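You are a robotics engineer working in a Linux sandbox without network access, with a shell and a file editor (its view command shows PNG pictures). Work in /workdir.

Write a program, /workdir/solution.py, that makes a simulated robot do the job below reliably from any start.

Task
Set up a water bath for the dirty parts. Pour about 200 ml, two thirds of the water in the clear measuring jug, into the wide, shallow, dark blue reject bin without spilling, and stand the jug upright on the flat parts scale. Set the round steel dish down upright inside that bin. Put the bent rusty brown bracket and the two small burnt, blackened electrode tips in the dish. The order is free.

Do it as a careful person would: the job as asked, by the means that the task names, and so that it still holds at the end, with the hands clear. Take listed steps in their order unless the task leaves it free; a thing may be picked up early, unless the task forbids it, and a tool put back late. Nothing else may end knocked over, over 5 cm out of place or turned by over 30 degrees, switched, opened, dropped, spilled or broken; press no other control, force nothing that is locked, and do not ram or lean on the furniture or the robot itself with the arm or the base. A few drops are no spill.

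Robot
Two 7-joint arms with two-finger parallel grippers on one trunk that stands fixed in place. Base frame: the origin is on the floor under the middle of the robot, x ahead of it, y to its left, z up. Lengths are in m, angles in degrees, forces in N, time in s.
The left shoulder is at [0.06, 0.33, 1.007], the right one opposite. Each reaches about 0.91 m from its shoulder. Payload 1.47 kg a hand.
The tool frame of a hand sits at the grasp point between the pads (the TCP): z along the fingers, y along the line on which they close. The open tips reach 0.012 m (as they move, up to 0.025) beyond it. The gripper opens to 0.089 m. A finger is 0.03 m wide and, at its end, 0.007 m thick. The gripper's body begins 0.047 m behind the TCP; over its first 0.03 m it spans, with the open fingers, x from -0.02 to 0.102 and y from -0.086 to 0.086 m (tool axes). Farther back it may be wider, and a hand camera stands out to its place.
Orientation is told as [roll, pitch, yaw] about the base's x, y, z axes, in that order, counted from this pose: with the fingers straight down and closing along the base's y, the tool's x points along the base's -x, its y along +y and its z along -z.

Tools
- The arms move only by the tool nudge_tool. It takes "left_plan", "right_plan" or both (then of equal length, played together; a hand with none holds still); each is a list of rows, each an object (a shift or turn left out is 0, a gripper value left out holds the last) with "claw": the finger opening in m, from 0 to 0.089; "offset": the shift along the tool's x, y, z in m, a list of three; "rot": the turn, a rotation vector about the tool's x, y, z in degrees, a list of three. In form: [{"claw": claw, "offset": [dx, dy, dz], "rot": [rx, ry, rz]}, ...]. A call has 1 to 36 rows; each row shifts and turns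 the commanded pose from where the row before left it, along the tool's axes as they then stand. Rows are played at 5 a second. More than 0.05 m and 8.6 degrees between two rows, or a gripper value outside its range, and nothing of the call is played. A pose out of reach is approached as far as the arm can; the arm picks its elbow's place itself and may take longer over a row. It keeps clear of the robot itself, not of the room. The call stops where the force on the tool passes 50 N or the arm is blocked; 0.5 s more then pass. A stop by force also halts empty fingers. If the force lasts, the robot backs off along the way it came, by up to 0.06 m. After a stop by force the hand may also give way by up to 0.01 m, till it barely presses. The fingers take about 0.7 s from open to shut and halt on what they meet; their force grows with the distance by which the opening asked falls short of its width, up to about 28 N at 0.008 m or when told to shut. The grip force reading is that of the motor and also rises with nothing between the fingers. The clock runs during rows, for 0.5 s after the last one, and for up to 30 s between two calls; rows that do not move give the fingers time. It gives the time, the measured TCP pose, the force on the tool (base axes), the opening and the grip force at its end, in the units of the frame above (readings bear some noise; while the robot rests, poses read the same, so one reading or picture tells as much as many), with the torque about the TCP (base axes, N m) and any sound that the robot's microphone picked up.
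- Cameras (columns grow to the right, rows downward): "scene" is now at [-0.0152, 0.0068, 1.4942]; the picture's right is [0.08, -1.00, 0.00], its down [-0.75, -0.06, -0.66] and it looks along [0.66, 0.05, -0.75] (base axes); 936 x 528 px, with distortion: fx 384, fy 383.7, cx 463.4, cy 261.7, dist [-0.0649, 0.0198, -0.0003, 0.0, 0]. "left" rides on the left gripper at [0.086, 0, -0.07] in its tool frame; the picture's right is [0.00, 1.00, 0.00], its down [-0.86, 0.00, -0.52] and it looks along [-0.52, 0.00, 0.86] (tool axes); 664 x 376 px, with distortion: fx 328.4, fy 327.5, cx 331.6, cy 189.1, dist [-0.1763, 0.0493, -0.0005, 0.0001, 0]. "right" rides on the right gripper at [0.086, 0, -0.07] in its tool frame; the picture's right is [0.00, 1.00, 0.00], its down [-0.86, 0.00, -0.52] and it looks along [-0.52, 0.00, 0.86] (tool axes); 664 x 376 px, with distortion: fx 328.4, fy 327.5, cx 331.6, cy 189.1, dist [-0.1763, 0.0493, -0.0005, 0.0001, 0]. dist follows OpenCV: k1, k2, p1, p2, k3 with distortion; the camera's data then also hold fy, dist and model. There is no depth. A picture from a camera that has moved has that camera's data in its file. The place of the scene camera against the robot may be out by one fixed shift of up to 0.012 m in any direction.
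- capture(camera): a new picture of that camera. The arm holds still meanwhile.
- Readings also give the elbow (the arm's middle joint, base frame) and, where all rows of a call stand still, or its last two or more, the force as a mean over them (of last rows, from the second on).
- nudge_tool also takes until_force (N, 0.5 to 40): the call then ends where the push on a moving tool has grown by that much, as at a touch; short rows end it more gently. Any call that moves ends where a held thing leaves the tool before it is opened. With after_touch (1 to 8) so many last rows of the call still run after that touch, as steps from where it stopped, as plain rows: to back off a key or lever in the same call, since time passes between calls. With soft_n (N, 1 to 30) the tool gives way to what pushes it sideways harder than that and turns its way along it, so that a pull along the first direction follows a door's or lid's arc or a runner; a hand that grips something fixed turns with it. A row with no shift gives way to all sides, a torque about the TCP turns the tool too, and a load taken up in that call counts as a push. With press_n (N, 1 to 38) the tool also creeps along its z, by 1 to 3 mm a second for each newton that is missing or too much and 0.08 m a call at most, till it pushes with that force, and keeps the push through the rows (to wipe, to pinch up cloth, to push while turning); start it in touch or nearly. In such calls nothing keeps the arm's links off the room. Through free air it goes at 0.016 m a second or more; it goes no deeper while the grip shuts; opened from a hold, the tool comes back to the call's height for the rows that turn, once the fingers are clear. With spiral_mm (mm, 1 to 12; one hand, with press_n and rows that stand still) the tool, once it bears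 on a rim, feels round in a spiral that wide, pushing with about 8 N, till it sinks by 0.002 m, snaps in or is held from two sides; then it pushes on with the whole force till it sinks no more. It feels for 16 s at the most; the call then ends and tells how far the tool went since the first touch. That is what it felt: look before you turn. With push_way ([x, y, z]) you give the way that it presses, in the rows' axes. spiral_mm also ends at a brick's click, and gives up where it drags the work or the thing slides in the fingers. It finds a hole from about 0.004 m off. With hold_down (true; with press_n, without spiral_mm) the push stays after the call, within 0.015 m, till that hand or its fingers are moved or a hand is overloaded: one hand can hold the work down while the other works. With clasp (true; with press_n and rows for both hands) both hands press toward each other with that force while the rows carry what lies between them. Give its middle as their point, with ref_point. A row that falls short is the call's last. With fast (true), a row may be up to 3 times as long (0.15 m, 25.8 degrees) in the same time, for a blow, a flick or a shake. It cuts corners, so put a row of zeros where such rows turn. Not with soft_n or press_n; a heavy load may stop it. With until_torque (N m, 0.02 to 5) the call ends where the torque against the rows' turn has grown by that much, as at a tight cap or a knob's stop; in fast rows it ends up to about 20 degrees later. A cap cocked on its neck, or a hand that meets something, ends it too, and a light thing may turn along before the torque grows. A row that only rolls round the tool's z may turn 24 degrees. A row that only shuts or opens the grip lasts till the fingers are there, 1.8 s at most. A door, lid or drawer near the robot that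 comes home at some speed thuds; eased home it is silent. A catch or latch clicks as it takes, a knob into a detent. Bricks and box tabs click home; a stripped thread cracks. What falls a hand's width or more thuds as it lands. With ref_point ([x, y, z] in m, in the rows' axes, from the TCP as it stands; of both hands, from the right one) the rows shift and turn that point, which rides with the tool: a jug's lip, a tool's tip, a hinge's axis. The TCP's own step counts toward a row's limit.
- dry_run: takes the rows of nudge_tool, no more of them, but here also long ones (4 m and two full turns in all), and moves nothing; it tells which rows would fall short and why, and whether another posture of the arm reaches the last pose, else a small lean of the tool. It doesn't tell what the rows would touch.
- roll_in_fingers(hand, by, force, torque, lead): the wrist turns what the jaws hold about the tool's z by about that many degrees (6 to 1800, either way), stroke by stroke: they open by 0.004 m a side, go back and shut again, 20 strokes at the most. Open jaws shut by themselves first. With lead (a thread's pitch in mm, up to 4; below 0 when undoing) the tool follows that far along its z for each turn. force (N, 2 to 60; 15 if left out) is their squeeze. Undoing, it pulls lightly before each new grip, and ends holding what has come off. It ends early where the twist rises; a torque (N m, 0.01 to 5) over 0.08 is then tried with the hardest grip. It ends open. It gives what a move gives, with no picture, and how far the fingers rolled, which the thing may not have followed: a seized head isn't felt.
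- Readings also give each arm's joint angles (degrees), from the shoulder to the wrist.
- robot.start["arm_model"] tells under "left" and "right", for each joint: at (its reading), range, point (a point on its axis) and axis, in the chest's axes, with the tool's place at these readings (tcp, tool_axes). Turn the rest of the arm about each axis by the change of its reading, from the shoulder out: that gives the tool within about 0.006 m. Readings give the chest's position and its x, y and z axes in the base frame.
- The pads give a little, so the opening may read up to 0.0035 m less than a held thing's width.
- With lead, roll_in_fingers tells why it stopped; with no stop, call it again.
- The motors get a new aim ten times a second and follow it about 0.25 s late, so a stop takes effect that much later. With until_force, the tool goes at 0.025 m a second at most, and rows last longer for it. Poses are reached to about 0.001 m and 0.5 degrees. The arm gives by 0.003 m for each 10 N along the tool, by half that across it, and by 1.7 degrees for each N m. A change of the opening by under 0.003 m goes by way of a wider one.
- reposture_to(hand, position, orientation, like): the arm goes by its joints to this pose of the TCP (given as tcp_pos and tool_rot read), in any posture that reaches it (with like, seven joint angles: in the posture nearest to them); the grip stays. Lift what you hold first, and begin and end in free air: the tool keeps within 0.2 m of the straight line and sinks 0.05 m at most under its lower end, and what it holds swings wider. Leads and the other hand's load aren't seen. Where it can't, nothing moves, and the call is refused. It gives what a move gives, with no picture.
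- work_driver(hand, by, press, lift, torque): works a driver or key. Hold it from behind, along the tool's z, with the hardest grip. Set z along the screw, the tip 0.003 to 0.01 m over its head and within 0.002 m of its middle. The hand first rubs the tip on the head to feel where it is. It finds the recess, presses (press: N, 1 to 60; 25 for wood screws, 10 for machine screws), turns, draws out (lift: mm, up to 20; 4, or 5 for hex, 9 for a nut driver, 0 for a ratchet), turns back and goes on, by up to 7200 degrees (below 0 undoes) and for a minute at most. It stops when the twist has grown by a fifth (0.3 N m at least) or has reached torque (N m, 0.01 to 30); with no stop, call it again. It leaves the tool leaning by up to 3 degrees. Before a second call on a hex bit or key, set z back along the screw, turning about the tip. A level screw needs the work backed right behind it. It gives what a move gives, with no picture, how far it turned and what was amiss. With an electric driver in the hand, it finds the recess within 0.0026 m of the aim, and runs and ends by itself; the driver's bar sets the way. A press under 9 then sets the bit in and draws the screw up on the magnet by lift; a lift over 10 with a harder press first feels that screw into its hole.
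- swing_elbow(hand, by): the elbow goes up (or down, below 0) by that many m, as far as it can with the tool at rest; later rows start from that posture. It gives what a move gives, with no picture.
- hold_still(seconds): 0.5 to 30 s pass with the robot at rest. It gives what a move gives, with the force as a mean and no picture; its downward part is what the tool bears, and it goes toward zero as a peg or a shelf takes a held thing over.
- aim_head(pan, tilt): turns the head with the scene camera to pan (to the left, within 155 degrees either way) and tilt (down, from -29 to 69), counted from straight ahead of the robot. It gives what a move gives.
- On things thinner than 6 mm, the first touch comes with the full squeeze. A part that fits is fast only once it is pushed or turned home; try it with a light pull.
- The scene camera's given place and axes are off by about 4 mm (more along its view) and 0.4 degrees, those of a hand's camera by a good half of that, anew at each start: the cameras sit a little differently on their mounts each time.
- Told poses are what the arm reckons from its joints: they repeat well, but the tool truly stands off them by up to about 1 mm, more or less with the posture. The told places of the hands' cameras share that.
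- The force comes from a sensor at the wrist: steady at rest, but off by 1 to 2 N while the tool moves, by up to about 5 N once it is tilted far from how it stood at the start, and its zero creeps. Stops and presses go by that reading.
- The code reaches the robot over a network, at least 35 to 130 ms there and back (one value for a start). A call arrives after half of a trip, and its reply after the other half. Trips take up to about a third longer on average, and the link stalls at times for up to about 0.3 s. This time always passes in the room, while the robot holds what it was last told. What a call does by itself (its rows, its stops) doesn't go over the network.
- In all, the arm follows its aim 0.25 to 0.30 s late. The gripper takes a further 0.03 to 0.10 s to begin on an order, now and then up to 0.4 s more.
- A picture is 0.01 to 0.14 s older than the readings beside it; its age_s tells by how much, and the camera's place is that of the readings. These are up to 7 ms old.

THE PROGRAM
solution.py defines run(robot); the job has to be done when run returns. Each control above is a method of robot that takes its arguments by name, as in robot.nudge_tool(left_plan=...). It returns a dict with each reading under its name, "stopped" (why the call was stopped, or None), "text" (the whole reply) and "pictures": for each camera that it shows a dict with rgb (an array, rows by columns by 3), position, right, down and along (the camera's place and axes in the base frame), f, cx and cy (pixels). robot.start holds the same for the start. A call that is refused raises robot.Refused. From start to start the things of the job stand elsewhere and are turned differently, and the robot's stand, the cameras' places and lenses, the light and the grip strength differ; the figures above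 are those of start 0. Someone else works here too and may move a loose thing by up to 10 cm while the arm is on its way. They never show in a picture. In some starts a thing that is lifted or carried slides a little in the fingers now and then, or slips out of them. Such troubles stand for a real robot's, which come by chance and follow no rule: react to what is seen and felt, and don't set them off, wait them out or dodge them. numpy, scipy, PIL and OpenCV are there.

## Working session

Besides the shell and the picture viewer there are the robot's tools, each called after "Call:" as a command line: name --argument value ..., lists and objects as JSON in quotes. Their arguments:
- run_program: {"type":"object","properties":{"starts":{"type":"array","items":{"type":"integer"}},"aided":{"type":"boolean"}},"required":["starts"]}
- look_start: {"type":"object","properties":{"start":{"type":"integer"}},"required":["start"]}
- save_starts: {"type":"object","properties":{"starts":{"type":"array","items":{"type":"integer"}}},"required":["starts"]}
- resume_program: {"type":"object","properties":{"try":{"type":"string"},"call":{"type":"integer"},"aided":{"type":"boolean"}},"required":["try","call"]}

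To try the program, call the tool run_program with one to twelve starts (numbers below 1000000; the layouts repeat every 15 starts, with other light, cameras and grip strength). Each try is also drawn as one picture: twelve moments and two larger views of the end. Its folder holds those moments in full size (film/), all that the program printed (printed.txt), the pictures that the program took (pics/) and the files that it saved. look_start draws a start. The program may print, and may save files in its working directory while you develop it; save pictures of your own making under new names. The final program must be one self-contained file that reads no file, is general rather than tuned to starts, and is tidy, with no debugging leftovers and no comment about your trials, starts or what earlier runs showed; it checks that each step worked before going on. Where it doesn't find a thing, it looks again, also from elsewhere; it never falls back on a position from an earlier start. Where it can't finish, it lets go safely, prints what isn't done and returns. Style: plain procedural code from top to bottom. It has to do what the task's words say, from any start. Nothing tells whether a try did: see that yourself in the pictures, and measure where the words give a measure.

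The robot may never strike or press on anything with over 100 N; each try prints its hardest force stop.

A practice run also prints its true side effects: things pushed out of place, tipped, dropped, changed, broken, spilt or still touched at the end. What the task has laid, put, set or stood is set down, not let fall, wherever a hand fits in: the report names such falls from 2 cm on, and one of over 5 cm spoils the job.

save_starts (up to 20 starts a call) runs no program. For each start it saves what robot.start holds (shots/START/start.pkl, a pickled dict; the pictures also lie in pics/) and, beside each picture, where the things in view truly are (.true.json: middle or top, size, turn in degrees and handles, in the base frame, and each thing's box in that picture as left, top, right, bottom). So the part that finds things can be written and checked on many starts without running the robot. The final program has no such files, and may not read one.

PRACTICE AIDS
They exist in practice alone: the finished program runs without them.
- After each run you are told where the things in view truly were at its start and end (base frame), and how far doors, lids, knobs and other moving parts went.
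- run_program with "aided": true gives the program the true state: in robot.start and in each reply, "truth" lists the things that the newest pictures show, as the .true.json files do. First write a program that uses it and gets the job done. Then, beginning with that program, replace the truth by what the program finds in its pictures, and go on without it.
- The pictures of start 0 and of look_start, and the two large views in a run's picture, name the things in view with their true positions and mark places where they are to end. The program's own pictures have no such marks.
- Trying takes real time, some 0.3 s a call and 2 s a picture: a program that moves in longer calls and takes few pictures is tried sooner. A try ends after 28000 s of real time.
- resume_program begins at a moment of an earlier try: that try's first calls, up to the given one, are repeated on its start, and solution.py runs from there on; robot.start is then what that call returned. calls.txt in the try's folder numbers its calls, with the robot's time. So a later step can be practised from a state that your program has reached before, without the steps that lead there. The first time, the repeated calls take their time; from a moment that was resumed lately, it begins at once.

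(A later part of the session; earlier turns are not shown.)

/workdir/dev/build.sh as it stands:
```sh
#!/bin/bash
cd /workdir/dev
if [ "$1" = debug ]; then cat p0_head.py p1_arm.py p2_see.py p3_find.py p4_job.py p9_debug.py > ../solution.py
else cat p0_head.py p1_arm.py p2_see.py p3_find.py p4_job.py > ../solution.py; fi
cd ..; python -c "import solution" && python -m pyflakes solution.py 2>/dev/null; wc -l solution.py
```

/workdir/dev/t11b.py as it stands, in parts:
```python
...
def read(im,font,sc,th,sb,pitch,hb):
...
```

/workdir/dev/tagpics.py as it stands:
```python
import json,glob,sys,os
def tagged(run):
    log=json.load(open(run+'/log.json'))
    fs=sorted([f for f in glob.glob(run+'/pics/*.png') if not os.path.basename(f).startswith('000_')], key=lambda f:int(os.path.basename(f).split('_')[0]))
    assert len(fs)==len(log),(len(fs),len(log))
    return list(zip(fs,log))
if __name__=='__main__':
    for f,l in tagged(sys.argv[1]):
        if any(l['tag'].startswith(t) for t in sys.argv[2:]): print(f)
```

```bash
cd /workdir && sed -n 1230,1540p solution.py
```

```text
def carry_jug(bot, poses, free):
    """Carries the upright jug, then looks whether it has slid down in the fingers. Gives that picture."""
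    load = bot.load
    carry(bot, [pose @ load.grip for pose in poses], free, 0.1)
    view, drops = look(bot, load.hand), np.arange(0, 0.05, 0.002)
    scores = match([view], jug_shape(bot.water), np.array([shift(z=-drop) @ held_pose(bot) for drop in drops]), 0.003)
    drop = drops[np.argmax(scores - 2 * drops)]
    if drop > 0.011 and scores.max() > 0.25:
        load.grip, load.trail = shift(z=drop) @ load.grip, [shift(z=drop) @ pose for pose in load.trail]
        raise Trouble("the jug has slid in the fingers")
    return view


def pour(bot, hand):
    """Takes the jug to beside the bin and tips it until a third of the water is left."""
    def tip(first, last, spin):
        poses = tipping(spot, skew, np.linspace(first, last, int(abs(last - first) / 5) + 2)[1:])
        move_freely(bot, hand, [pose @ bot.load.grip for pose in poses], speed=0.1, spin=spin)

    plan = plan_pour(bot, hand, pouring_ways(bot, hand, held_pose(bot)), bot.load.grip, joints(bot, hand))
    spot, skew, way, _ = chosen(plan, "pour into the bin")
    carry_jug(bot, *way)
    check_bin(bot)
    check_hold(bot)
    mark, steepest = len(bot.load.trail), POUR_TILT + max(0, bot.pours - 1)
    tip(0, BRIM_TILT, 15)
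    tip(BRIM_TILT, steepest, 4)
    bot.now = bot.robot.hold_still(seconds=4)
    bot.water, bot.pours = LEFT_ML, bot.pours + 1
    tip(steepest, 0, 15)
    del bot.load.trail[mark:]


def stand_jug(bot, hand):
    scale = bot.things["scale"]
    for _ in range(4):
        goal, way = chosen(plan_stand(bot, hand, held_pose(bot), bot.load.grip, joints(bot, hand)), "reach the scale")
        before = scale.place
        if not refind(bot, "scale", [carry_jug(bot, *way)], lenience=0.05):
            raise Trouble("the scale is out of sight")
        if unlike(standing(before), standing(scale.place)) < 0.018:
            return set_down(bot, goal @ bot.load.grip)
    raise Trouble("the scale does not stay in one place")


def serve_jug(bot):
    """Pours, unless that is done, and stands the jug on the scale, or back on the bench if it takes a new grip."""
    for name in ("scale", "bin", "jug"):
        hand = locate(bot, name, "scale", "bin", "jug")
    find_handle(bot, hand)
    plans = {hand: plan_jug_grip(bot, hand) for hand in HANDS}
    hand, idle = sorted(HANDS, key=lambda hand: plans[hand][0])
    park(bot, idle)
    grasp(bot, hand, "jug", chosen(plans[hand], "take the jug"), JUG_OPENING, (0.002, 0.012))
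    check_bin(bot)
    move_freely(bot, hand, [shift(z=0.015) @ tool_pose(bot, hand)], speed=0.03)
    if not is_poured(bot):
        pour(bot, hand)
        if plan_stand(bot, hand, held_pose(bot), bot.load.grip, joints(bot, hand))[0] > REGRIP_COST:
            return let_go(bot)
    stand_jug(bot, hand)


def jug_is_served(bot):
    """Looks whether the jug stands in the middle of the scale, and reads from the scale how much is left in it."""
    jug, scale = bot.things.get("jug"), bot.things.get("scale")
    if not jug or not scale or jug.on != "scale":
        return False
    hand, seen = take_hand(bot, scale.place), False
    for side in (0, 40, -40):
        view = view_from(bot, hand, apply(standing(scale.place), [0.02, 0, 0]), 0.04, 0.3, 15, side)
        if refind(bot, "scale", [view], lenience=0.05):
            water = (read_display(view, scale) or 0) - JUG_GRAMS
            bot.water = water if 0 < water <= FULL_ML + SPARE_ML else bot.water
            seen |= refind(bot, "jug", [view], lenience=0.05)
            if seen and bot.water == water:
                break
    centred = apart(jug.place, apply(standing(scale.place), SCALE_PAN)) < 0.03
    return seen and centred and is_poured(bot)


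# ---------------------------------------------------------------- the parts

def part_hold(width, floor, lean):
    """The tool's pose on a part of this width at the origin, with the finger tips so high above the ground."""
    sin, cos, reach = np.sin(np.radians(lean)), np.cos(np.radians(lean)), finger_reach(width)
    return shift((0.008 + 0.01 * cos - reach) * sin, 0, floor + reach * cos + 0.015 * sin) @ pointing(lean)


def part_ways(part, outward):
    """The ways to pinch a part, as (the pinch's pose on its footing, its width, the finger tips' height, dislike)."""
    if part.kind == "tip":
        yaws = outward - part.place[2] + np.arange(-120, 121, 15)
        return [(turn("z", yaw), PART_SIZE["tip"][0], 0.003, 0) for yaw in yaws]
    upright = 1 if part.askew is None else round(part.askew[:3, 2] @ footing(part)[:3, 2])
    width, ways = PART_SIZE["bracket"][1 if upright else 2], []
    for x, rise in [(0, 0)] if part.askew is None else product((-0.03, -0.02, 0, 0.02, 0.03), (0, 0.003, 0.006)):
        if x or upright > 0:
            ways += [(shift(x) @ turn("z", yaw), width, 0.003 + rise, 20 * abs(x) + 80 * rise) for yaw in (0, 180)]
        if not x and upright > 0:
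            ways += [(turn("z", yaw), BRACKET_HAT, 0.009 + rise, 0.6 + 80 * rise) for yaw in (-90, 90)]
    return ways


def plan_part_grip(bot, hand, name):
    """Picks a hold on a part with which the arm also reaches the dish. Gives the cost and (grip, opening)."""
    part, dish, arm = bot.things[name], bot.things["dish"], bot.arms[hand]
    outward, leans = bearing(part.place[:2] - arm.shoulder[:2]), (0, 10, 20, 30, 40, 45, 50, 55)
    over_dish = standing((*dish.place[:2], bearing(dish.place[:2] - arm.shoulder[:2])), dish.height + 0.075)
    options = []
    for (way, width, floor, dislike), lean, spare in product(part_ways(part, outward), leans, (0.028, 0.014)):
        hold = part_hold(width, floor, lean)
        pose = footing(part) @ way @ hold
        points = apply(pose, hand_points(width + spare))
        in_dish = np.hypot(*(points[:, :2] - dish.place[:2]).T) < DISH_FOOT
        ground = BENCH + np.where(in_dish, dish.height + DISH_FLOOR, part.height)
        room = min(clearance(obstacles(bot, name), points), 4 * np.min(points[:, 2] - ground))
        twist = wrap(bearing(pose[:3, 1]) + 90 - outward)
        cost = (dislike + (lean / 45) ** 2 + (twist / 150) ** 2 + 0.5 * (spare < 0.02)
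                + crowding(room, 0.012) + clutter(bot, np.vstack([points, points + (0, 0, 0.05)])) + shunned(bot, pose)
                + stretch(arm, shift(z=0.04) @ pose) + min(6, stretch(arm, over_dish @ hold)))
        options.append((cost, pose, width + spare))

    def finish(pose, opening):
        cost = follow(bot, hand, approach(bot, hand, pose) + [lifted(bot, hand, pose, 0.16)])[1]
        return cost, (np.linalg.inv(footing(part)) @ pose, opening)

    return cheapest(options, finish)


def plan_lay(bot, hand):
    """Picks a free spot in the dish. Gives the cost and (the tool's pose there, the carry to above it).

    The bracket goes a little to one side, and the tips go side by side next to it."""
    dish, kind, facing = bot.things["dish"], KINDS[bot.load.name], bearing(held_pose(bot)[:3, 0])
    part = apply(np.linalg.inv(bot.load.grip), outline(kind))
    points = np.vstack([part, hand_points(finger_gap(bot, hand) + RELEASE[kind])])
    if kind == "bracket":
        spots = np.vstack([(0, 0, 0), ring(0.015, 0, 24)])
        dislike = 1.5 * (np.hypot(*spots[:, :2].T) < 0.006)
    else:
        spots = np.vstack([ring(0.016, 0, 12), ring(0.03, 0, 24), ring(0.036, 0, 30), ring(0.042, 0, 36)])
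        along = spots[:, :2] @ heading(bot.things.get("bracket", dish).place[2])
        first = not any(thing.kind == "tip" and thing.on == "dish" for thing in obstacles(bot))
        dislike = first * 2.5 * np.maximum(0, 1 - np.abs(along) / 0.022)
    near = [thing for thing in obstacles(bot) if apart(thing.place, dish.place) < 0.35]
    options = []
    for yaw, tilt in product(range(-180, 181, 15), (0, -10, 10, -20, 20)):
        pose = turn("z", facing + yaw) @ bot.load.grip @ turn("y", tilt)
        middle, lowest = apply(pose, part).mean(0), apply(pose, points)[:, 2].min()
        pose = shift(*(dish.place[:2] - middle[:2]), BENCH + dish.height + DISH_FLOOR - lowest) @ pose
        cost = abs(yaw) / 400 + (tilt / (12 if kind == "bracket" else 24)) ** 2 + stretch(bot.arms[hand], pose)
        if cost < 12:
            costs = dislike + crowding(clearance(near, apply(pose, points) + spots[:, None]), 0.01)
            pose = shift(*spots[costs.argmin()]) @ pose
            options.append((cost + costs.min() + shunned(bot, pose), pose, yaw))

    def finish(pose, yaw):
        carrying, plan = plan_carry(bot, hand, bot.load.name, tool_pose(bot, hand), shift(z=0.047) @ pose, yaw, points)
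        if plan is None:
            return np.inf, None
        way = kept_low(bot, plan[0], points)
        return carrying + follow(bot, hand, way[::2] + [pose], joints(bot, hand))[1], (pose, (way, plan[1]))

    return cheapest(options, finish, 30)


def lay_part(bot, name):
    hand = locate(bot, name, "dish")
    part, dish = bot.things[name], bot.things["dish"]
    if part.on == "dish":
        return
    for other in set(PARTS) & set(bot.things) - {name}:
        if bot.things[other].on != "dish" and apart(bot.things[other].place, part.place) < 0.1:
            if not refind(bot, other, bot.views[-1:]):
                del bot.things[other]
    grip, opening = chosen(plan_part_grip(bot, hand, name), f"take the {name}")
    grasp(bot, hand, name, grip, opening, (0.012, 0.026) if part.kind == "tip" else (0.015, 0.06))
    for _ in range(4):
        goal, way = chosen(plan_lay(bot, hand), "reach into the dish")
        carry(bot, *way, 0.15)
        before = dish.place
        if not refind(bot, "dish", [look(bot, hand)], lenience=0.05):
            raise Trouble("the dish is out of sight")
        if apart(before, dish.place) < 0.012:
            return set_down(bot, shift(*(dish.place - before)[:2]) @ goal)
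    raise Trouble("the dish does not stay in one place")


def part_is_laid(bot, name):
    """Looks into the dish, from other sides too if the part should be there but does not show."""
    hand, part = locate(bot, "dish", name), bot.things.get(name)
    if part and part.on != "dish":
        return False
    names = [other for other, thing in bot.things.items()
             if other != name and thing.kind == KINDS[name] and thing.on == "dish"] + [name]
    for side in (0, 60, -60) if part else (0,):
        view = view_from(bot, hand, bot.things["dish"].place, 0.02, 0.25, 10, side) if side else bot.views[-1]
        places = places_in_dish(bot, KINDS[name], view, len(names))
        for other, place in zip(names, places):
            note(bot, other, place)
        if len(places) == len(names):
            return True
    if part and name == "bracket":
        locate(bot, name)
        return bot.things[name].on == "dish"
    bot.things.pop(name, None)
    return False


# ---------------------------------------------------------------- the dish

def plan_dish_down(bot, hand, start, grip, angles):
    """Picks the dish's place in the bin. Gives the cost and (the tool's pose there, the way to above it)."""
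    tub, fingers = bot.things["bin"], hand_points(finger_gap(bot, hand) + RELEASE["dish"] if bot.load else 0.022)
    height = max(0, BENCH + DISH_CARRY - start[2, 3])
    rising = [lifted(bot, hand, start @ grip, part) for part in (min(0.06, height), height)]
    options = []
    for along, yaw in product((-0.05, -0.025, 0, 0.025, 0.05), range(-200, 201, 10)):
        goal = standing((*apply(standing(tub.place), [along, 0, 0])[:2], bearing(start[:3, 0]) + yaw), BIN_FLOOR)
        above = shift(z=DISH_CARRY - BIN_FLOOR) @ goal
        room = clearance([tub], apply(goal @ grip, fingers))
        options.append((100 * along ** 2 + abs(yaw) / 400 + crowding(room, 0.02)
                        + stretch(bot.arms[hand], above @ grip) + shunned(bot, goal @ grip), goal @ grip, above, yaw))

    def finish(goal, above, yaw):
        way = rising + [pose @ grip for pose in swept(rising[-1] @ np.linalg.inv(grip), above, yaw)]
        return follow(bot, hand, way + [goal], angles)[1], (goal, way)

    return cheapest(options, finish, 12)


def plan_dish_grip(bot, hand):
    """Picks a pinch on the dish's rim with which the hand also fits into the bin."""
    dish, fingers = bot.things["dish"], hand_points(DISH_OPENING)
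    base = standing(dish.place, dish.height)
    options = []
    for around, side, lean in product(range(0, 360, 15), (-1, 1), (0, 15, 30)):
        grip = rim_grip(DISH_RIM - 0.003, DISH_HEIGHT - (0.004 if lean < 20 else 0), 20, around, side, lean)
        points = apply(base @ grip, fingers)
        options.append((lean / 60 + crowding(clearance(obstacles(bot, "dish"), points), 0.012)
                        + clutter(bot, points) / 2 + shunned(bot, base @ grip)
                        + stretch(bot.arms[hand], lifted(bot, hand, base @ grip, DISH_CARRY)), grip))

    def finish(grip):
        angles, taking = follow(bot, hand, approach(bot, hand, base @ grip))
        if angles is None:
            return np.inf, None
        return taking + plan_dish_down(bot, hand, base, grip, angles)[0], grip

    return cheapest(options, finish, 40)


def place_dish(bot):
    for name in ("bin", "dish"):
        hand = locate(bot, name, "bin", "dish")
    if bot.things["dish"].on == "bin":
        return
    grasp(bot, hand, "dish", chosen(plan_dish_grip(bot, hand), "take the dish"), DISH_OPENING, (0.001, 0.012), 0.04)
    move_freely(bot, hand, [shift(z=0.015) @ tool_pose(bot, hand)], speed=0.03)
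    plan = plan_dish_down(bot, hand, held_pose(bot), bot.load.grip, joints(bot, hand))
    goal, way = chosen(plan, "reach into the bin")
    move_freely(bot, hand, way, speed=0.12, spin=30)
    check_bin(bot)
    set_down(bot, goal)


def dish_is_placed(bot):
    if "dish" in bot.things and bot.things["dish"].on == "bin":
        locate(bot, "dish")
    return "dish" in bot.things and bot.things["dish"].on == "bin"


# ---------------------------------------------------------------- the job

def achieve(bot, check, act, *names):
    """Looks and acts in turn until the check passes. After trouble, what is held is first put back."""
    for tries_left in range(TRIES, -1, -1):
        try:
            if check(bot, *names):
                return True
            if tries_left:
                act(bot, *names)
        except (Trouble, bot.robot.Refused) as trouble:
            print(f"Trouble: {trouble}.")
            let_go(bot)
            if isinstance(trouble, Missing):
                break
    return False


def run(robot):
    bot = SimpleNamespace(robot=robot, now=robot.start, arms={hand: arm_of(robot.start, hand) for hand in HANDS},
                          views=[], casts={camera: [] for camera in ("scene", *HANDS)},
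                          unseen=np.ones(SPACE.shape[:3], bool), clutter=np.zeros(SPACE.shape[:3], bool),
                          things={}, handled=set(), tried=[], doubts=[], load=None, water=FULL_ML, pours=0)
    steps = {"pour the water and stand the jug on the scale": (jug_is_served, serve_jug),
             **{f"put the {name} in the dish": (part_is_laid, lay_part, name) for name in PARTS},
             "set the dish in the bin": (dish_is_placed, place_dish)}
    achieve(bot, lambda bot: bot.things, survey)
    for step in steps.values():
        achieve(bot, *step)
    undone = [aim for aim, step in steps.items() if not achieve(bot, *step)]
    undone += [f"take the {hand} hand away" for hand in HANDS if not achieve(bot, is_parked, park, hand)]
    print("Not done: " + "; ".join(undone) + "." if undone else "The water bath is set up.")
```

```bash
cd /workdir/dev && python - <<'E'
import re
for f in ["p0_head.py","p1_arm.py","p2_see.py","p3_find.py","p4_job.py"]:
    s=open(f).read()
    print(f, repr(s[:30]), repr(s[-30:]))
E
python - <<'E'
s=open('/workdir/dev/p1_arm.py').read()
open('/workdir/dev/p1_arm.py','w').write(s.rstrip("\n")+"\n")
E
./build.sh; python - <<'E'
s=open('/workdir/solution.py').read()
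print(s.count("\n\n\n\n"))
import re
print([m.group(0) for m in re.finditer(r"(?<!\n\n\n)# ------.*", s)])
E
grep -n "open(\|truth\|pickle\|print(" /workdir/solution.py; md5sum /workdir/solution.py
```

```text
p0_head.py '"""Sets up a water bath for th' 's), np.full(count, height)])\n\n'
p1_arm.py '\n# ---------------------------' 'o {aim}")\n    return plan[1]\n\n'
p2_see.py '\n\n# --------------------------' 'max(1).min() > 0.62 else None\n'
p3_find.py '\n\n# --------------------------' '25, touch=3)\n    release(bot)\n'
p4_job.py '\n\n# --------------------------' ' "The water bath is set up.")\n'
1534 solution.py
0
[]
1514:            print(f"Trouble: {trouble}.")
1534:    print("Not done: " + "; ".join(undone) + "." if undone else "The water bath is set up.")
945c7051231a51d487544205111320c7  /workdir/solution.py
```

Call:
run_program --starts '[127,128,129,130,131,132,133,134,135,136,137,138]' --aided false

```text
start 127: the program ran to its end; ended at 395 s after 227 calls; force stops 0; side effects: none; picture: runs/033_start127/film.png
truly, at the start (base frame, m): measuring jug middle [0.517, -0.33, 0.972], turned -164.0 degrees; blue reject bin middle [0.512, 0.05, 0.95], turned 180.0 degrees; parts scale pan top [0.592, -0.544, 0.918], turned 90.0 degrees; steel parts dish middle [0.739, 0.242, 0.921], turned -123.0 degrees; reject bin top [0.512, 0.05, 0.904], turned 180.0 degrees; bent rusty bracket middle [0.819, 0.434, 0.911], turned 68.0 degrees; burnt electrode tip middle [0.462, 0.566, 0.909], turned 140.0 degrees; burnt electrode tip middle [0.689, 0.56, 0.909], turned 55.0 degrees
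truly, at the end (base frame, m): measuring jug middle [0.59, -0.562, 0.99], turned -91.0 degrees; blue reject bin middle [0.512, 0.05, 0.95], turned 180.0 degrees; parts scale pan top [0.592, -0.544, 0.918], turned 90.0 degrees; steel parts dish middle [0.52, 0.074, 0.925], turned -118.0 degrees; reject bin top [0.512, 0.05, 0.904], turned 180.0 degrees; bent rusty bracket middle [0.508, 0.077, 0.929], turned 70.0 degrees; burnt electrode tip middle [0.557, 0.085, 0.927], turned 97.0 degrees; burnt electrode tip middle [0.538, 0.045, 0.927], turned 11.0 degrees
truly, parts that move: parts scale tare button slides from 0 (shut) to 2 (open) mm: -0 at the start, -0 to -0 on the way, -0 at the end
Trouble: the fingers got no hold of the second tip.
The water bath is set up.

start 128: the program ran to its end; ended at 412 s after 233 calls; force stops 0; side effects: none; picture: runs/033_start128/film.png
truly, at the start (base frame, m): measuring jug middle [0.597, -0.308, 0.972], turned 31.0 degrees; blue reject bin middle [0.539, -0.022, 0.95], turned 180.0 degrees; parts scale pan top [0.556, -0.53, 0.918], turned 90.0 degrees; steel parts dish middle [0.414, 0.253, 0.921], turned -109.0 degrees; reject bin top [0.539, -0.022, 0.904], turned 180.0 degrees; bent rusty bracket middle [0.685, 0.325, 0.911], turned 10.0 degrees; burnt electrode tip middle [0.495, 0.455, 0.909], turned 146.0 degrees; burnt electrode tip middle [0.73, 0.498, 0.909], turned 95.0 degrees
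truly, at the end (base frame, m): measuring jug middle [0.56, -0.546, 0.99], turned -79.0 degrees; blue reject bin middle [0.539, -0.022, 0.95], turned 180.0 degrees; parts scale pan top [0.556, -0.53, 0.918], turned 90.0 degrees; steel parts dish middle [0.547, -0.075, 0.925], turned 17.0 degrees; reject bin top [0.539, -0.022, 0.904], turned 180.0 degrees; bent rusty bracket middle [0.551, -0.068, 0.929], turned 151.0 degrees; burnt electrode tip middle [0.546, -0.112, 0.927], turned 19.0 degrees; burnt electrode tip middle [0.506, -0.093, 0.927], turned 98.0 degrees
truly, parts that move: parts scale tare button slides from 0 (shut) to 2 (open) mm: -0 at the start, -0 to -0 on the way, -0 at the end
Trouble: the fingers got no hold of the bracket.
The water bath is set up.

start 129: the program ran to its end; ended at 844 s after 457 calls; force stops 0; side effects: none; picture: runs/033_start129/film.png
truly, at the start (base frame, m): measuring jug middle [0.534, -0.11, 0.972], turned 152.0 degrees; blue reject bin middle [0.616, 0.174, 0.95], turned -110.0 degrees; parts scale pan top [0.592, -0.304, 0.918], turned 90.0 degrees; steel parts dish middle [0.588, 0.489, 0.921], turned 8.0 degrees; reject bin top [0.616, 0.174, 0.904], turned -110.0 degrees; bent rusty bracket middle [0.9, 0.336, 0.911], turned -32.0 degrees; burnt electrode tip middle [0.464, 0.527, 0.909], turned -145.0 degrees; burnt electrode tip middle [0.485, 0.731, 0.909], turned 93.0 degrees
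truly, at the end (base frame, m): measuring jug middle [0.601, -0.318, 0.99], turned -60.0 degrees; blue reject bin middle [0.616, 0.174, 0.95], turned -110.0 degrees; parts scale pan top [0.592, -0.304, 0.918], turned 90.0 degrees; steel parts dish middle [0.641, 0.159, 0.925], turned -22.0 degrees; reject bin top [0.616, 0.174, 0.904], turned -110.0 degrees; bent rusty bracket middle [0.659, 0.164, 0.929], turned -61.0 degrees; burnt electrode tip middle [0.644, 0.108, 0.927], turned -142.0 degrees; burnt electrode tip middle [0.637, 0.147, 0.926], turned 49.0 degrees
truly, parts that move: parts scale tare button slides from 0 (shut) to 2 (open) mm: -0 at the start, -0 to -0 on the way, -0 at the end
Trouble: the bin seems to have been moved.
Trouble: the left hand was stopped in row 7 (left hand): the held thing left the tool; the commanded pose is now the measured one.
Trouble: the left hand was stopped in row 9 (left hand): the held thing left the tool; the commanded pose is now the measured one.
The water bath is set up.

start 130: the program ran to its end; ended at 419 s after 239 calls; force stops 0; side effects: none; picture: runs/033_start130/film.png
truly, at the start (base frame, m): measuring jug middle [0.591, -0.395, 0.972], turned 151.0 degrees; blue reject bin middle [0.513, -0.141, 0.95], turned 105.0 degrees; parts scale pan top [0.542, -0.635, 0.918], turned 90.0 degrees; steel parts dish middle [0.526, 0.12, 0.921], turned -90.0 degrees; reject bin top [0.513, -0.141, 0.904], turned 105.0 degrees; bent rusty bracket middle [0.783, 0.158, 0.911], turned -27.0 degrees; burnt electrode tip middle [0.532, 0.457, 0.909], turned -69.0 degrees; burnt electrode tip middle [0.61, 0.322, 0.909], turned 44.0 degrees
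truly, at the end (base frame, m): measuring jug middle [0.557, -0.642, 0.99], turned -40.0 degrees; blue reject bin middle [0.513, -0.141, 0.95], turned 105.0 degrees; parts scale pan top [0.542, -0.635, 0.918], turned 90.0 degrees; steel parts dish middle [0.542, -0.137, 0.925], turned -118.0 degrees; reject bin top [0.513, -0.141, 0.904], turned 105.0 degrees; bent rusty bracket middle [0.533, -0.148, 0.929], turned -73.0 degrees; burnt electrode tip middle [0.559, -0.106, 0.927], turned -69.0 degrees; burnt electrode tip middle [0.576, -0.144, 0.927], turned 55.0 degrees
truly, parts that move: parts scale tare button slides from 0 (shut) to 2 (open) mm: -0 at the start, -0 to -0 on the way, -0 at the end
Trouble: the left hand was stopped in row 5 (left hand): the held thing left the tool; the commanded pose is now the measured one.
The water bath is set up.

start 131: the program ran to its end; ended at 358 s after 205 calls; force stops 0; side effects: none; picture: runs/033_start131/film.png
truly, at the start (base frame, m): measuring jug middle [0.694, -0.334, 0.972], turned -79.0 degrees; blue reject bin middle [0.708, 0.007, 0.95], turned -91.0 degrees; parts scale pan top [0.624, -0.53, 0.918], turned 90.0 degrees; steel parts dish middle [0.641, 0.207, 0.921], turned -89.0 degrees; reject bin top [0.708, 0.007, 0.904], turned -91.0 degrees; bent rusty bracket middle [0.757, 0.326, 0.911], turned 91.0 degrees; burnt electrode tip middle [0.579, 0.564, 0.909], turned -159.0 degrees; burnt electrode tip middle [0.812, 0.322, 0.909], turned -169.0 degrees
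truly, at the end (base frame, m): measuring jug middle [0.622, -0.543, 0.99], turned -76.0 degrees; blue reject bin middle [0.708, 0.007, 0.95], turned -91.0 degrees; parts scale pan top [0.624, -0.53, 0.918], turned 90.0 degrees; steel parts dish middle [0.738, 0.006, 0.925], turned -65.0 degrees; reject bin top [0.708, 0.007, 0.904], turned -91.0 degrees; bent rusty bracket middle [0.755, 0.014, 0.929], turned 116.0 degrees; burnt electrode tip middle [0.702, 0.013, 0.927], turned -162.0 degrees; burnt electrode tip middle [0.709, -0.026, 0.927], turned -131.0 degrees
truly, parts that move: parts scale tare button slides from 0 (shut) to 2 (open) mm: -0 at the start, -0 to -0 on the way, -0 at the end
The water bath is set up.

start 132: the program ran to its end; ended at 373 s after 211 calls; force stops 0; side effects: none; picture: runs/033_start132/film.png
truly, at the start (base frame, m): measuring jug middle [0.565, -0.055, 0.972], turned 2.0 degrees; blue reject bin middle [0.579, 0.231, 0.95], turned -176.0 degrees; parts scale pan top [0.642, -0.259, 0.918], turned 90.0 degrees; steel parts dish middle [0.63, 0.521, 0.921], turned 90.0 degrees; reject bin top [0.579, 0.231, 0.904], turned -176.0 degrees; bent rusty bracket middle [0.835, 0.328, 0.911], turned -95.0 degrees; burnt electrode tip middle [0.57, 0.697, 0.909], turned 150.0 degrees; burnt electrode tip middle [0.513, 0.542, 0.909], turned -65.0 degrees
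truly, at the end (base frame, m): measuring jug middle [0.655, -0.278, 0.99], turned -66.0 degrees; blue reject bin middle [0.579, 0.231, 0.95], turned -176.0 degrees; parts scale pan top [0.642, -0.259, 0.918], turned 90.0 degrees; steel parts dish middle [0.587, 0.207, 0.925], turned -4.0 degrees; reject bin top [0.579, 0.231, 0.904], turned -176.0 degrees; bent rusty bracket middle [0.605, 0.2, 0.929], turned -110.0 degrees; burnt electrode tip middle [0.552, 0.206, 0.927], turned 127.0 degrees; burnt electrode tip middle [0.565, 0.242, 0.927], turned -125.0 degrees
truly, parts that move: parts scale tare button slides from 0 (shut) to 2 (open) mm: -0 at the start, -0 to -0 on the way, -0 at the end
The water bath is set up.

start 133: the program ran to its end; ended at 496 s after 284 calls; force stops 0; side effects: none; picture: runs/033_start133/film.png
truly, at the start (base frame, m): measuring jug middle [0.574, -0.364, 0.972], turned 170.0 degrees; blue reject bin middle [0.539, -0.072, 0.95], turned 0.0 degrees; parts scale pan top [0.542, -0.541, 0.918], turned 90.0 degrees; steel parts dish middle [0.618, 0.412, 0.921], turned 29.0 degrees; reject bin top [0.539, -0.072, 0.904], turned 0.0 degrees; bent rusty bracket middle [0.824, 0.083, 0.911], turned 88.0 degrees; burnt electrode tip middle [0.466, 0.564, 0.909], turned 32.0 degrees; burnt electrode tip middle [0.56, 0.58, 0.909], turned -22.0 degrees
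truly, at the end (base frame, m): measuring jug middle [0.54, -0.549, 0.99], turned -92.0 degrees; blue reject bin middle [0.539, -0.072, 0.95], turned 0.0 degrees; parts scale pan top [0.542, -0.541, 0.918], turned 90.0 degrees; steel parts dish middle [0.544, -0.1, 0.925], turned 51.0 degrees; reject bin top [0.539, -0.072, 0.904], turned 0.0 degrees; bent rusty bracket middle [0.543, -0.116, 0.929], turned 165.0 degrees; burnt electrode tip middle [0.568, -0.076, 0.927], turned 54.0 degrees; burnt electrode tip middle [0.534, -0.069, 0.927], turned 17.0 degrees
truly, parts that move: parts scale tare button slides from 0 (shut) to 2 (open) mm: -0 at the start, -0 to -0 on the way, -0 at the end
Trouble: the left hand was stopped in row 9 (left hand): the held thing left the tool; the commanded pose is now the measured one.
Trouble: the left hand was stopped in row 10 (left hand): the held thing left the tool; the commanded pose is now the measured one.
The water bath is set up.

start 134: the program ran to its end; ended at 445 s after 247 calls; force stops 0; side effects: none; picture: runs/033_start134/film.png
truly, at the start (base frame, m): measuring jug middle [0.575, -0.119, 0.972], turned -180.0 degrees; blue reject bin middle [0.568, 0.16, 0.95], turned -158.0 degrees; parts scale pan top [0.592, -0.318, 0.918], turned 90.0 degrees; steel parts dish middle [0.502, 0.467, 0.921], turned -73.0 degrees; reject bin top [0.568, 0.16, 0.904], turned -158.0 degrees; bent rusty bracket middle [0.754, 0.462, 0.911], turned 50.0 degrees; burnt electrode tip middle [0.704, 0.56, 0.909], turned -23.0 degrees; burnt electrode tip middle [0.636, 0.685, 0.909], turned -19.0 degrees; parts scale middle [0.61, -0.318, 0.909], turned 90.0 degrees; parts scale tare button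 middle [0.696, -0.263, 0.919], slid to -0.0 (shut 0.0, open 0.002)
truly, at the end (base frame, m): measuring jug middle [0.578, -0.317, 0.99], turned 172.0 degrees; blue reject bin middle [0.568, 0.16, 0.95], turned -158.0 degrees; parts scale pan top [0.592, -0.318, 0.918], turned 90.0 degrees; steel parts dish middle [0.585, 0.136, 0.925], turned -63.0 degrees; reject bin top [0.568, 0.16, 0.904], turned -158.0 degrees; bent rusty bracket middle [0.602, 0.135, 0.929], turned 64.0 degrees; burnt electrode tip middle [0.564, 0.161, 0.927], turned -55.0 degrees; burnt electrode tip middle [0.557, 0.123, 0.927], turned -68.0 degrees
truly, parts that move: parts scale tare button slides from 0 (shut) to 2 (open) mm: -0 at the start, -0 to -0 on the way, -0 at the end
Trouble: the jug has slid in the fingers.
The water bath is set up.

start 135: the program ran to its end; ended at 423 s after 244 calls; force stops 0; side effects: none; picture: runs/033_start135/film.png
truly, at the start (base frame, m): measuring jug middle [0.67, -0.281, 0.972], turned 46.0 degrees; blue reject bin middle [0.659, -0.05, 0.95], turned -89.0 degrees; parts scale pan top [0.642, -0.5, 0.918], turned 90.0 degrees; steel parts dish middle [0.749, 0.303, 0.921], turned -133.0 degrees; reject bin top [0.659, -0.05, 0.904], turned -89.0 degrees; bent rusty bracket middle [0.569, 0.41, 0.911], turned 8.0 degrees; burnt electrode tip middle [0.747, 0.446, 0.909], turned 48.0 degrees; burnt electrode tip middle [0.724, 0.506, 0.909], turned -165.0 degrees
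truly, at the end (base frame, m): measuring jug middle [0.642, -0.528, 0.99], turned -89.0 degrees; blue reject bin middle [0.659, -0.05, 0.95], turned -89.0 degrees; parts scale pan top [0.642, -0.5, 0.918], turned 90.0 degrees; steel parts dish middle [0.717, -0.049, 0.925], turned -85.0 degrees; reject bin top [0.659, -0.05, 0.904], turned -89.0 degrees; bent rusty bracket middle [0.732, -0.053, 0.929], turned 51.0 degrees; burnt electrode tip middle [0.683, -0.047, 0.927], turned 20.0 degrees; burnt electrode tip middle [0.705, -0.009, 0.927], turned -73.0 degrees
truly, parts that move: parts scale tare button slides from 0 (shut) to 2 (open) mm: -0 at the start, -0 to -0 on the way, -0 at the end
Trouble: the fingers got no hold of the bracket.
The water bath is set up.

start 136: the program ran to its end; ended at 376 s after 208 calls; force stops 0; side effects: none; picture: runs/033_start136/film.png
truly, at the start (base frame, m): measuring jug middle [0.68, 0.274, 0.972], turned -122.0 degrees; blue reject bin middle [0.427, 0.496, 0.95], turned -24.0 degrees; parts scale pan top [0.783, 0.124, 0.918], turned 135.0 degrees; steel parts dish middle [0.223, 0.668, 0.921], turned 135.0 degrees; reject bin top [0.427, 0.496, 0.904], turned -24.0 degrees; bent rusty bracket middle [0.266, 0.967, 0.911], turned -10.0 degrees
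truly, at the end (base frame, m): measuring jug middle [0.793, 0.11, 0.99], turned -56.0 degrees; blue reject bin middle [0.427, 0.496, 0.95], turned -24.0 degrees; parts scale pan top [0.783, 0.124, 0.918], turned 135.0 degrees; steel parts dish middle [0.406, 0.452, 0.925], turned 157.0 degrees; reject bin top [0.427, 0.496, 0.904], turned -24.0 degrees; bent rusty bracket middle [0.408, 0.436, 0.929], turned 14.0 degrees; burnt electrode tip middle [0.409, 0.485, 0.927], turned -123.0 degrees; burnt electrode tip middle [0.377, 0.472, 0.927], turned 47.0 degrees
truly, parts that move: parts scale tare button slides from 0 (shut) to 2 (open) mm: -0 at the start, -0 to -0 on the way, -0 at the end
Trouble: the fingers got no hold of the first tip.
The water bath is set up.

start 137: the program ran to its end; ended at 553 s after 303 calls; force stops 0; side effects: none; picture: runs/033_start137/film.png
truly, at the start (base frame, m): measuring jug middle [0.58, -0.247, 0.972], turned 168.0 degrees; blue reject bin middle [0.671, 0.101, 0.95], turned 110.0 degrees; parts scale pan top [0.642, -0.43, 0.918], turned 90.0 degrees; steel parts dish middle [0.63, 0.35, 0.921], turned 90.0 degrees; reject bin top [0.671, 0.101, 0.904], turned 110.0 degrees; bent rusty bracket middle [0.817, 0.386, 0.911], turned 47.0 degrees; burnt electrode tip middle [0.702, 0.45, 0.909], turned 10.0 degrees; burnt electrode tip middle [0.641, 0.666, 0.909], turned 142.0 degrees
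truly, at the end (base frame, m): measuring jug middle [0.646, -0.44, 0.99], turned -55.0 degrees; blue reject bin middle [0.671, 0.101, 0.95], turned 110.0 degrees; parts scale pan top [0.642, -0.43, 0.918], turned 90.0 degrees; steel parts dish middle [0.722, 0.118, 0.925], turned -15.0 degrees; reject bin top [0.671, 0.101, 0.904], turned 110.0 degrees; bent rusty bracket middle [0.722, 0.117, 0.929], turned -40.0 degrees; burnt electrode tip middle [0.708, 0.09, 0.927], turned -180.0 degrees; burnt electrode tip middle [0.695, 0.101, 0.927], turned -126.0 degrees
truly, parts that move: parts scale tare button slides from 0 (shut) to 2 (open) mm: -0 at the start, -0 to -0 on the way, -0 at the end
Trouble: the left hand was stopped in row 10 (left hand): the held thing left the tool; the commanded pose is now the measured one.
Trouble: the left hand was stopped in row 10 (left hand): the held thing left the tool; the commanded pose is now the measured one.
The water bath is set up.

start 138: the program ran to its end; ended at 362 s after 203 calls; force stops 0; side effects: none; picture: runs/033_start138/film.png
truly, at the start (base frame, m): measuring jug middle [0.561, -0.34, 0.972], turned -1.0 degrees; blue reject bin middle [0.641, -0.109, 0.95], turned -108.0 degrees; parts scale pan top [0.642, -0.561, 0.918], turned 90.0 degrees; steel parts dish middle [0.609, 0.22, 0.921], turned -106.0 degrees; reject bin top [0.641, -0.109, 0.904], turned -108.0 degrees; bent rusty bracket middle [0.829, 0.16, 0.911], turned -174.0 degrees; burnt electrode tip middle [0.749, 0.42, 0.909], turned 81.0 degrees; burnt electrode tip middle [0.55, 0.581, 0.909], turned 43.0 degrees
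truly, at the end (base frame, m): measuring jug middle [0.643, -0.572, 0.99], turned -94.0 degrees; blue reject bin middle [0.641, -0.109, 0.95], turned -108.0 degrees; parts scale pan top [0.642, -0.561, 0.918], turned 90.0 degrees; steel parts dish middle [0.664, -0.121, 0.925], turned 108.0 degrees; reject bin top [0.641, -0.109, 0.904], turned -108.0 degrees; bent rusty bracket middle [0.682, -0.127, 0.929], turned 42.0 degrees; burnt electrode tip middle [0.631, -0.101, 0.927], turned 24.0 degrees; burnt electrode tip middle [0.66, -0.077, 0.927], turned -43.0 degrees
truly, parts that move: parts scale tare button slides from 0 (shut) to 2 (open) mm: -0 at the start, -0 to -0 on the way, -0 at the end
The water bath is set up.
```

```bash
cd /workdir/runs; ls 033_start129 033_start129/film; ls 033_start129/pics | head -5; cat 033_start129/printed.txt; cat /workdir/dev/pick.py; head -30 033_start129/calls.txt | cut -c1-200
```

```text
033_start129:
calls.txt
film
film.png
pics
printed.txt
solution.py

033_start129/film:
00_0s.png
01_32s.png
02_80s.png
03_121s.png
04_173s.png
05_238s.png
06_335s.png
07_434s.png
08_570s.png
09_671s.png
10_785s.png
11_844s.png
000_left.json
000_left.png
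000_right.json
000_right.png
000_scene.json
Trouble: the bin seems to have been moved.
Trouble: the left hand was stopped in row 7 (left hand): the held thing left the tool; the commanded pose is now the measured one.
Trouble: the left hand was stopped in row 9 (left hand): the held thing left the tool; the commanded pose is now the measured one.
The water bath is set up.
import sys,glob
from tagpics import tagged
from PIL import Image
import numpy as np
ims=[]
cols=int(sys.argv[1]); sc=float(sys.argv[2])
for a in sys.argv[3:]:
    run,ks=a.split(':'); T=tagged(glob.glob('/workdir/runs/'+run)[0])
    for k in ks.split(','):
        im=Image.open(T[int(k)][0]).convert('RGB'); ims.append(im.resize((int(664*sc),int(376*sc))))
w,h=ims[0].size
W=Image.new('RGB',(w*cols,h*((len(ims)+cols-1)//cols)))
for k,i in enumerate(ims): W.paste(i,(k%cols*w,k//cols*h))
W.save('/workdir/m.png')
1 3.8 s reposture_to
2 4.6 s nudge_tool
3 8.1 s reposture_to
4 8.9 s nudge_tool
5 10.5 s aim_head
6 10.5 s capture
7 12.2 s aim_head
8 12.2 s capture
9 13.8 s aim_head
10 14.0 s capture
11 26.4 s reposture_to
12 27.4 s nudge_tool
13 27.5 s capture
14 29.1 s nudge_tool
15 30.8 s reposture_to
16 31.6 s nudge_tool
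17 31.7 s capture
18 34.0 s reposture_to
19 35.0 s nudge_tool
20 35.0 s capture
21 36.6 s nudge_tool
22 38.2 s reposture_to
23 40.1 s reposture_to
24 41.3 s nudge_tool
25 41.3 s capture
26 43.0 s nudge_tool
27 45.6 s reposture_to
28 48.3 s reposture_to
29 49.5 s nudge_tool
30 49.5 s capture
```

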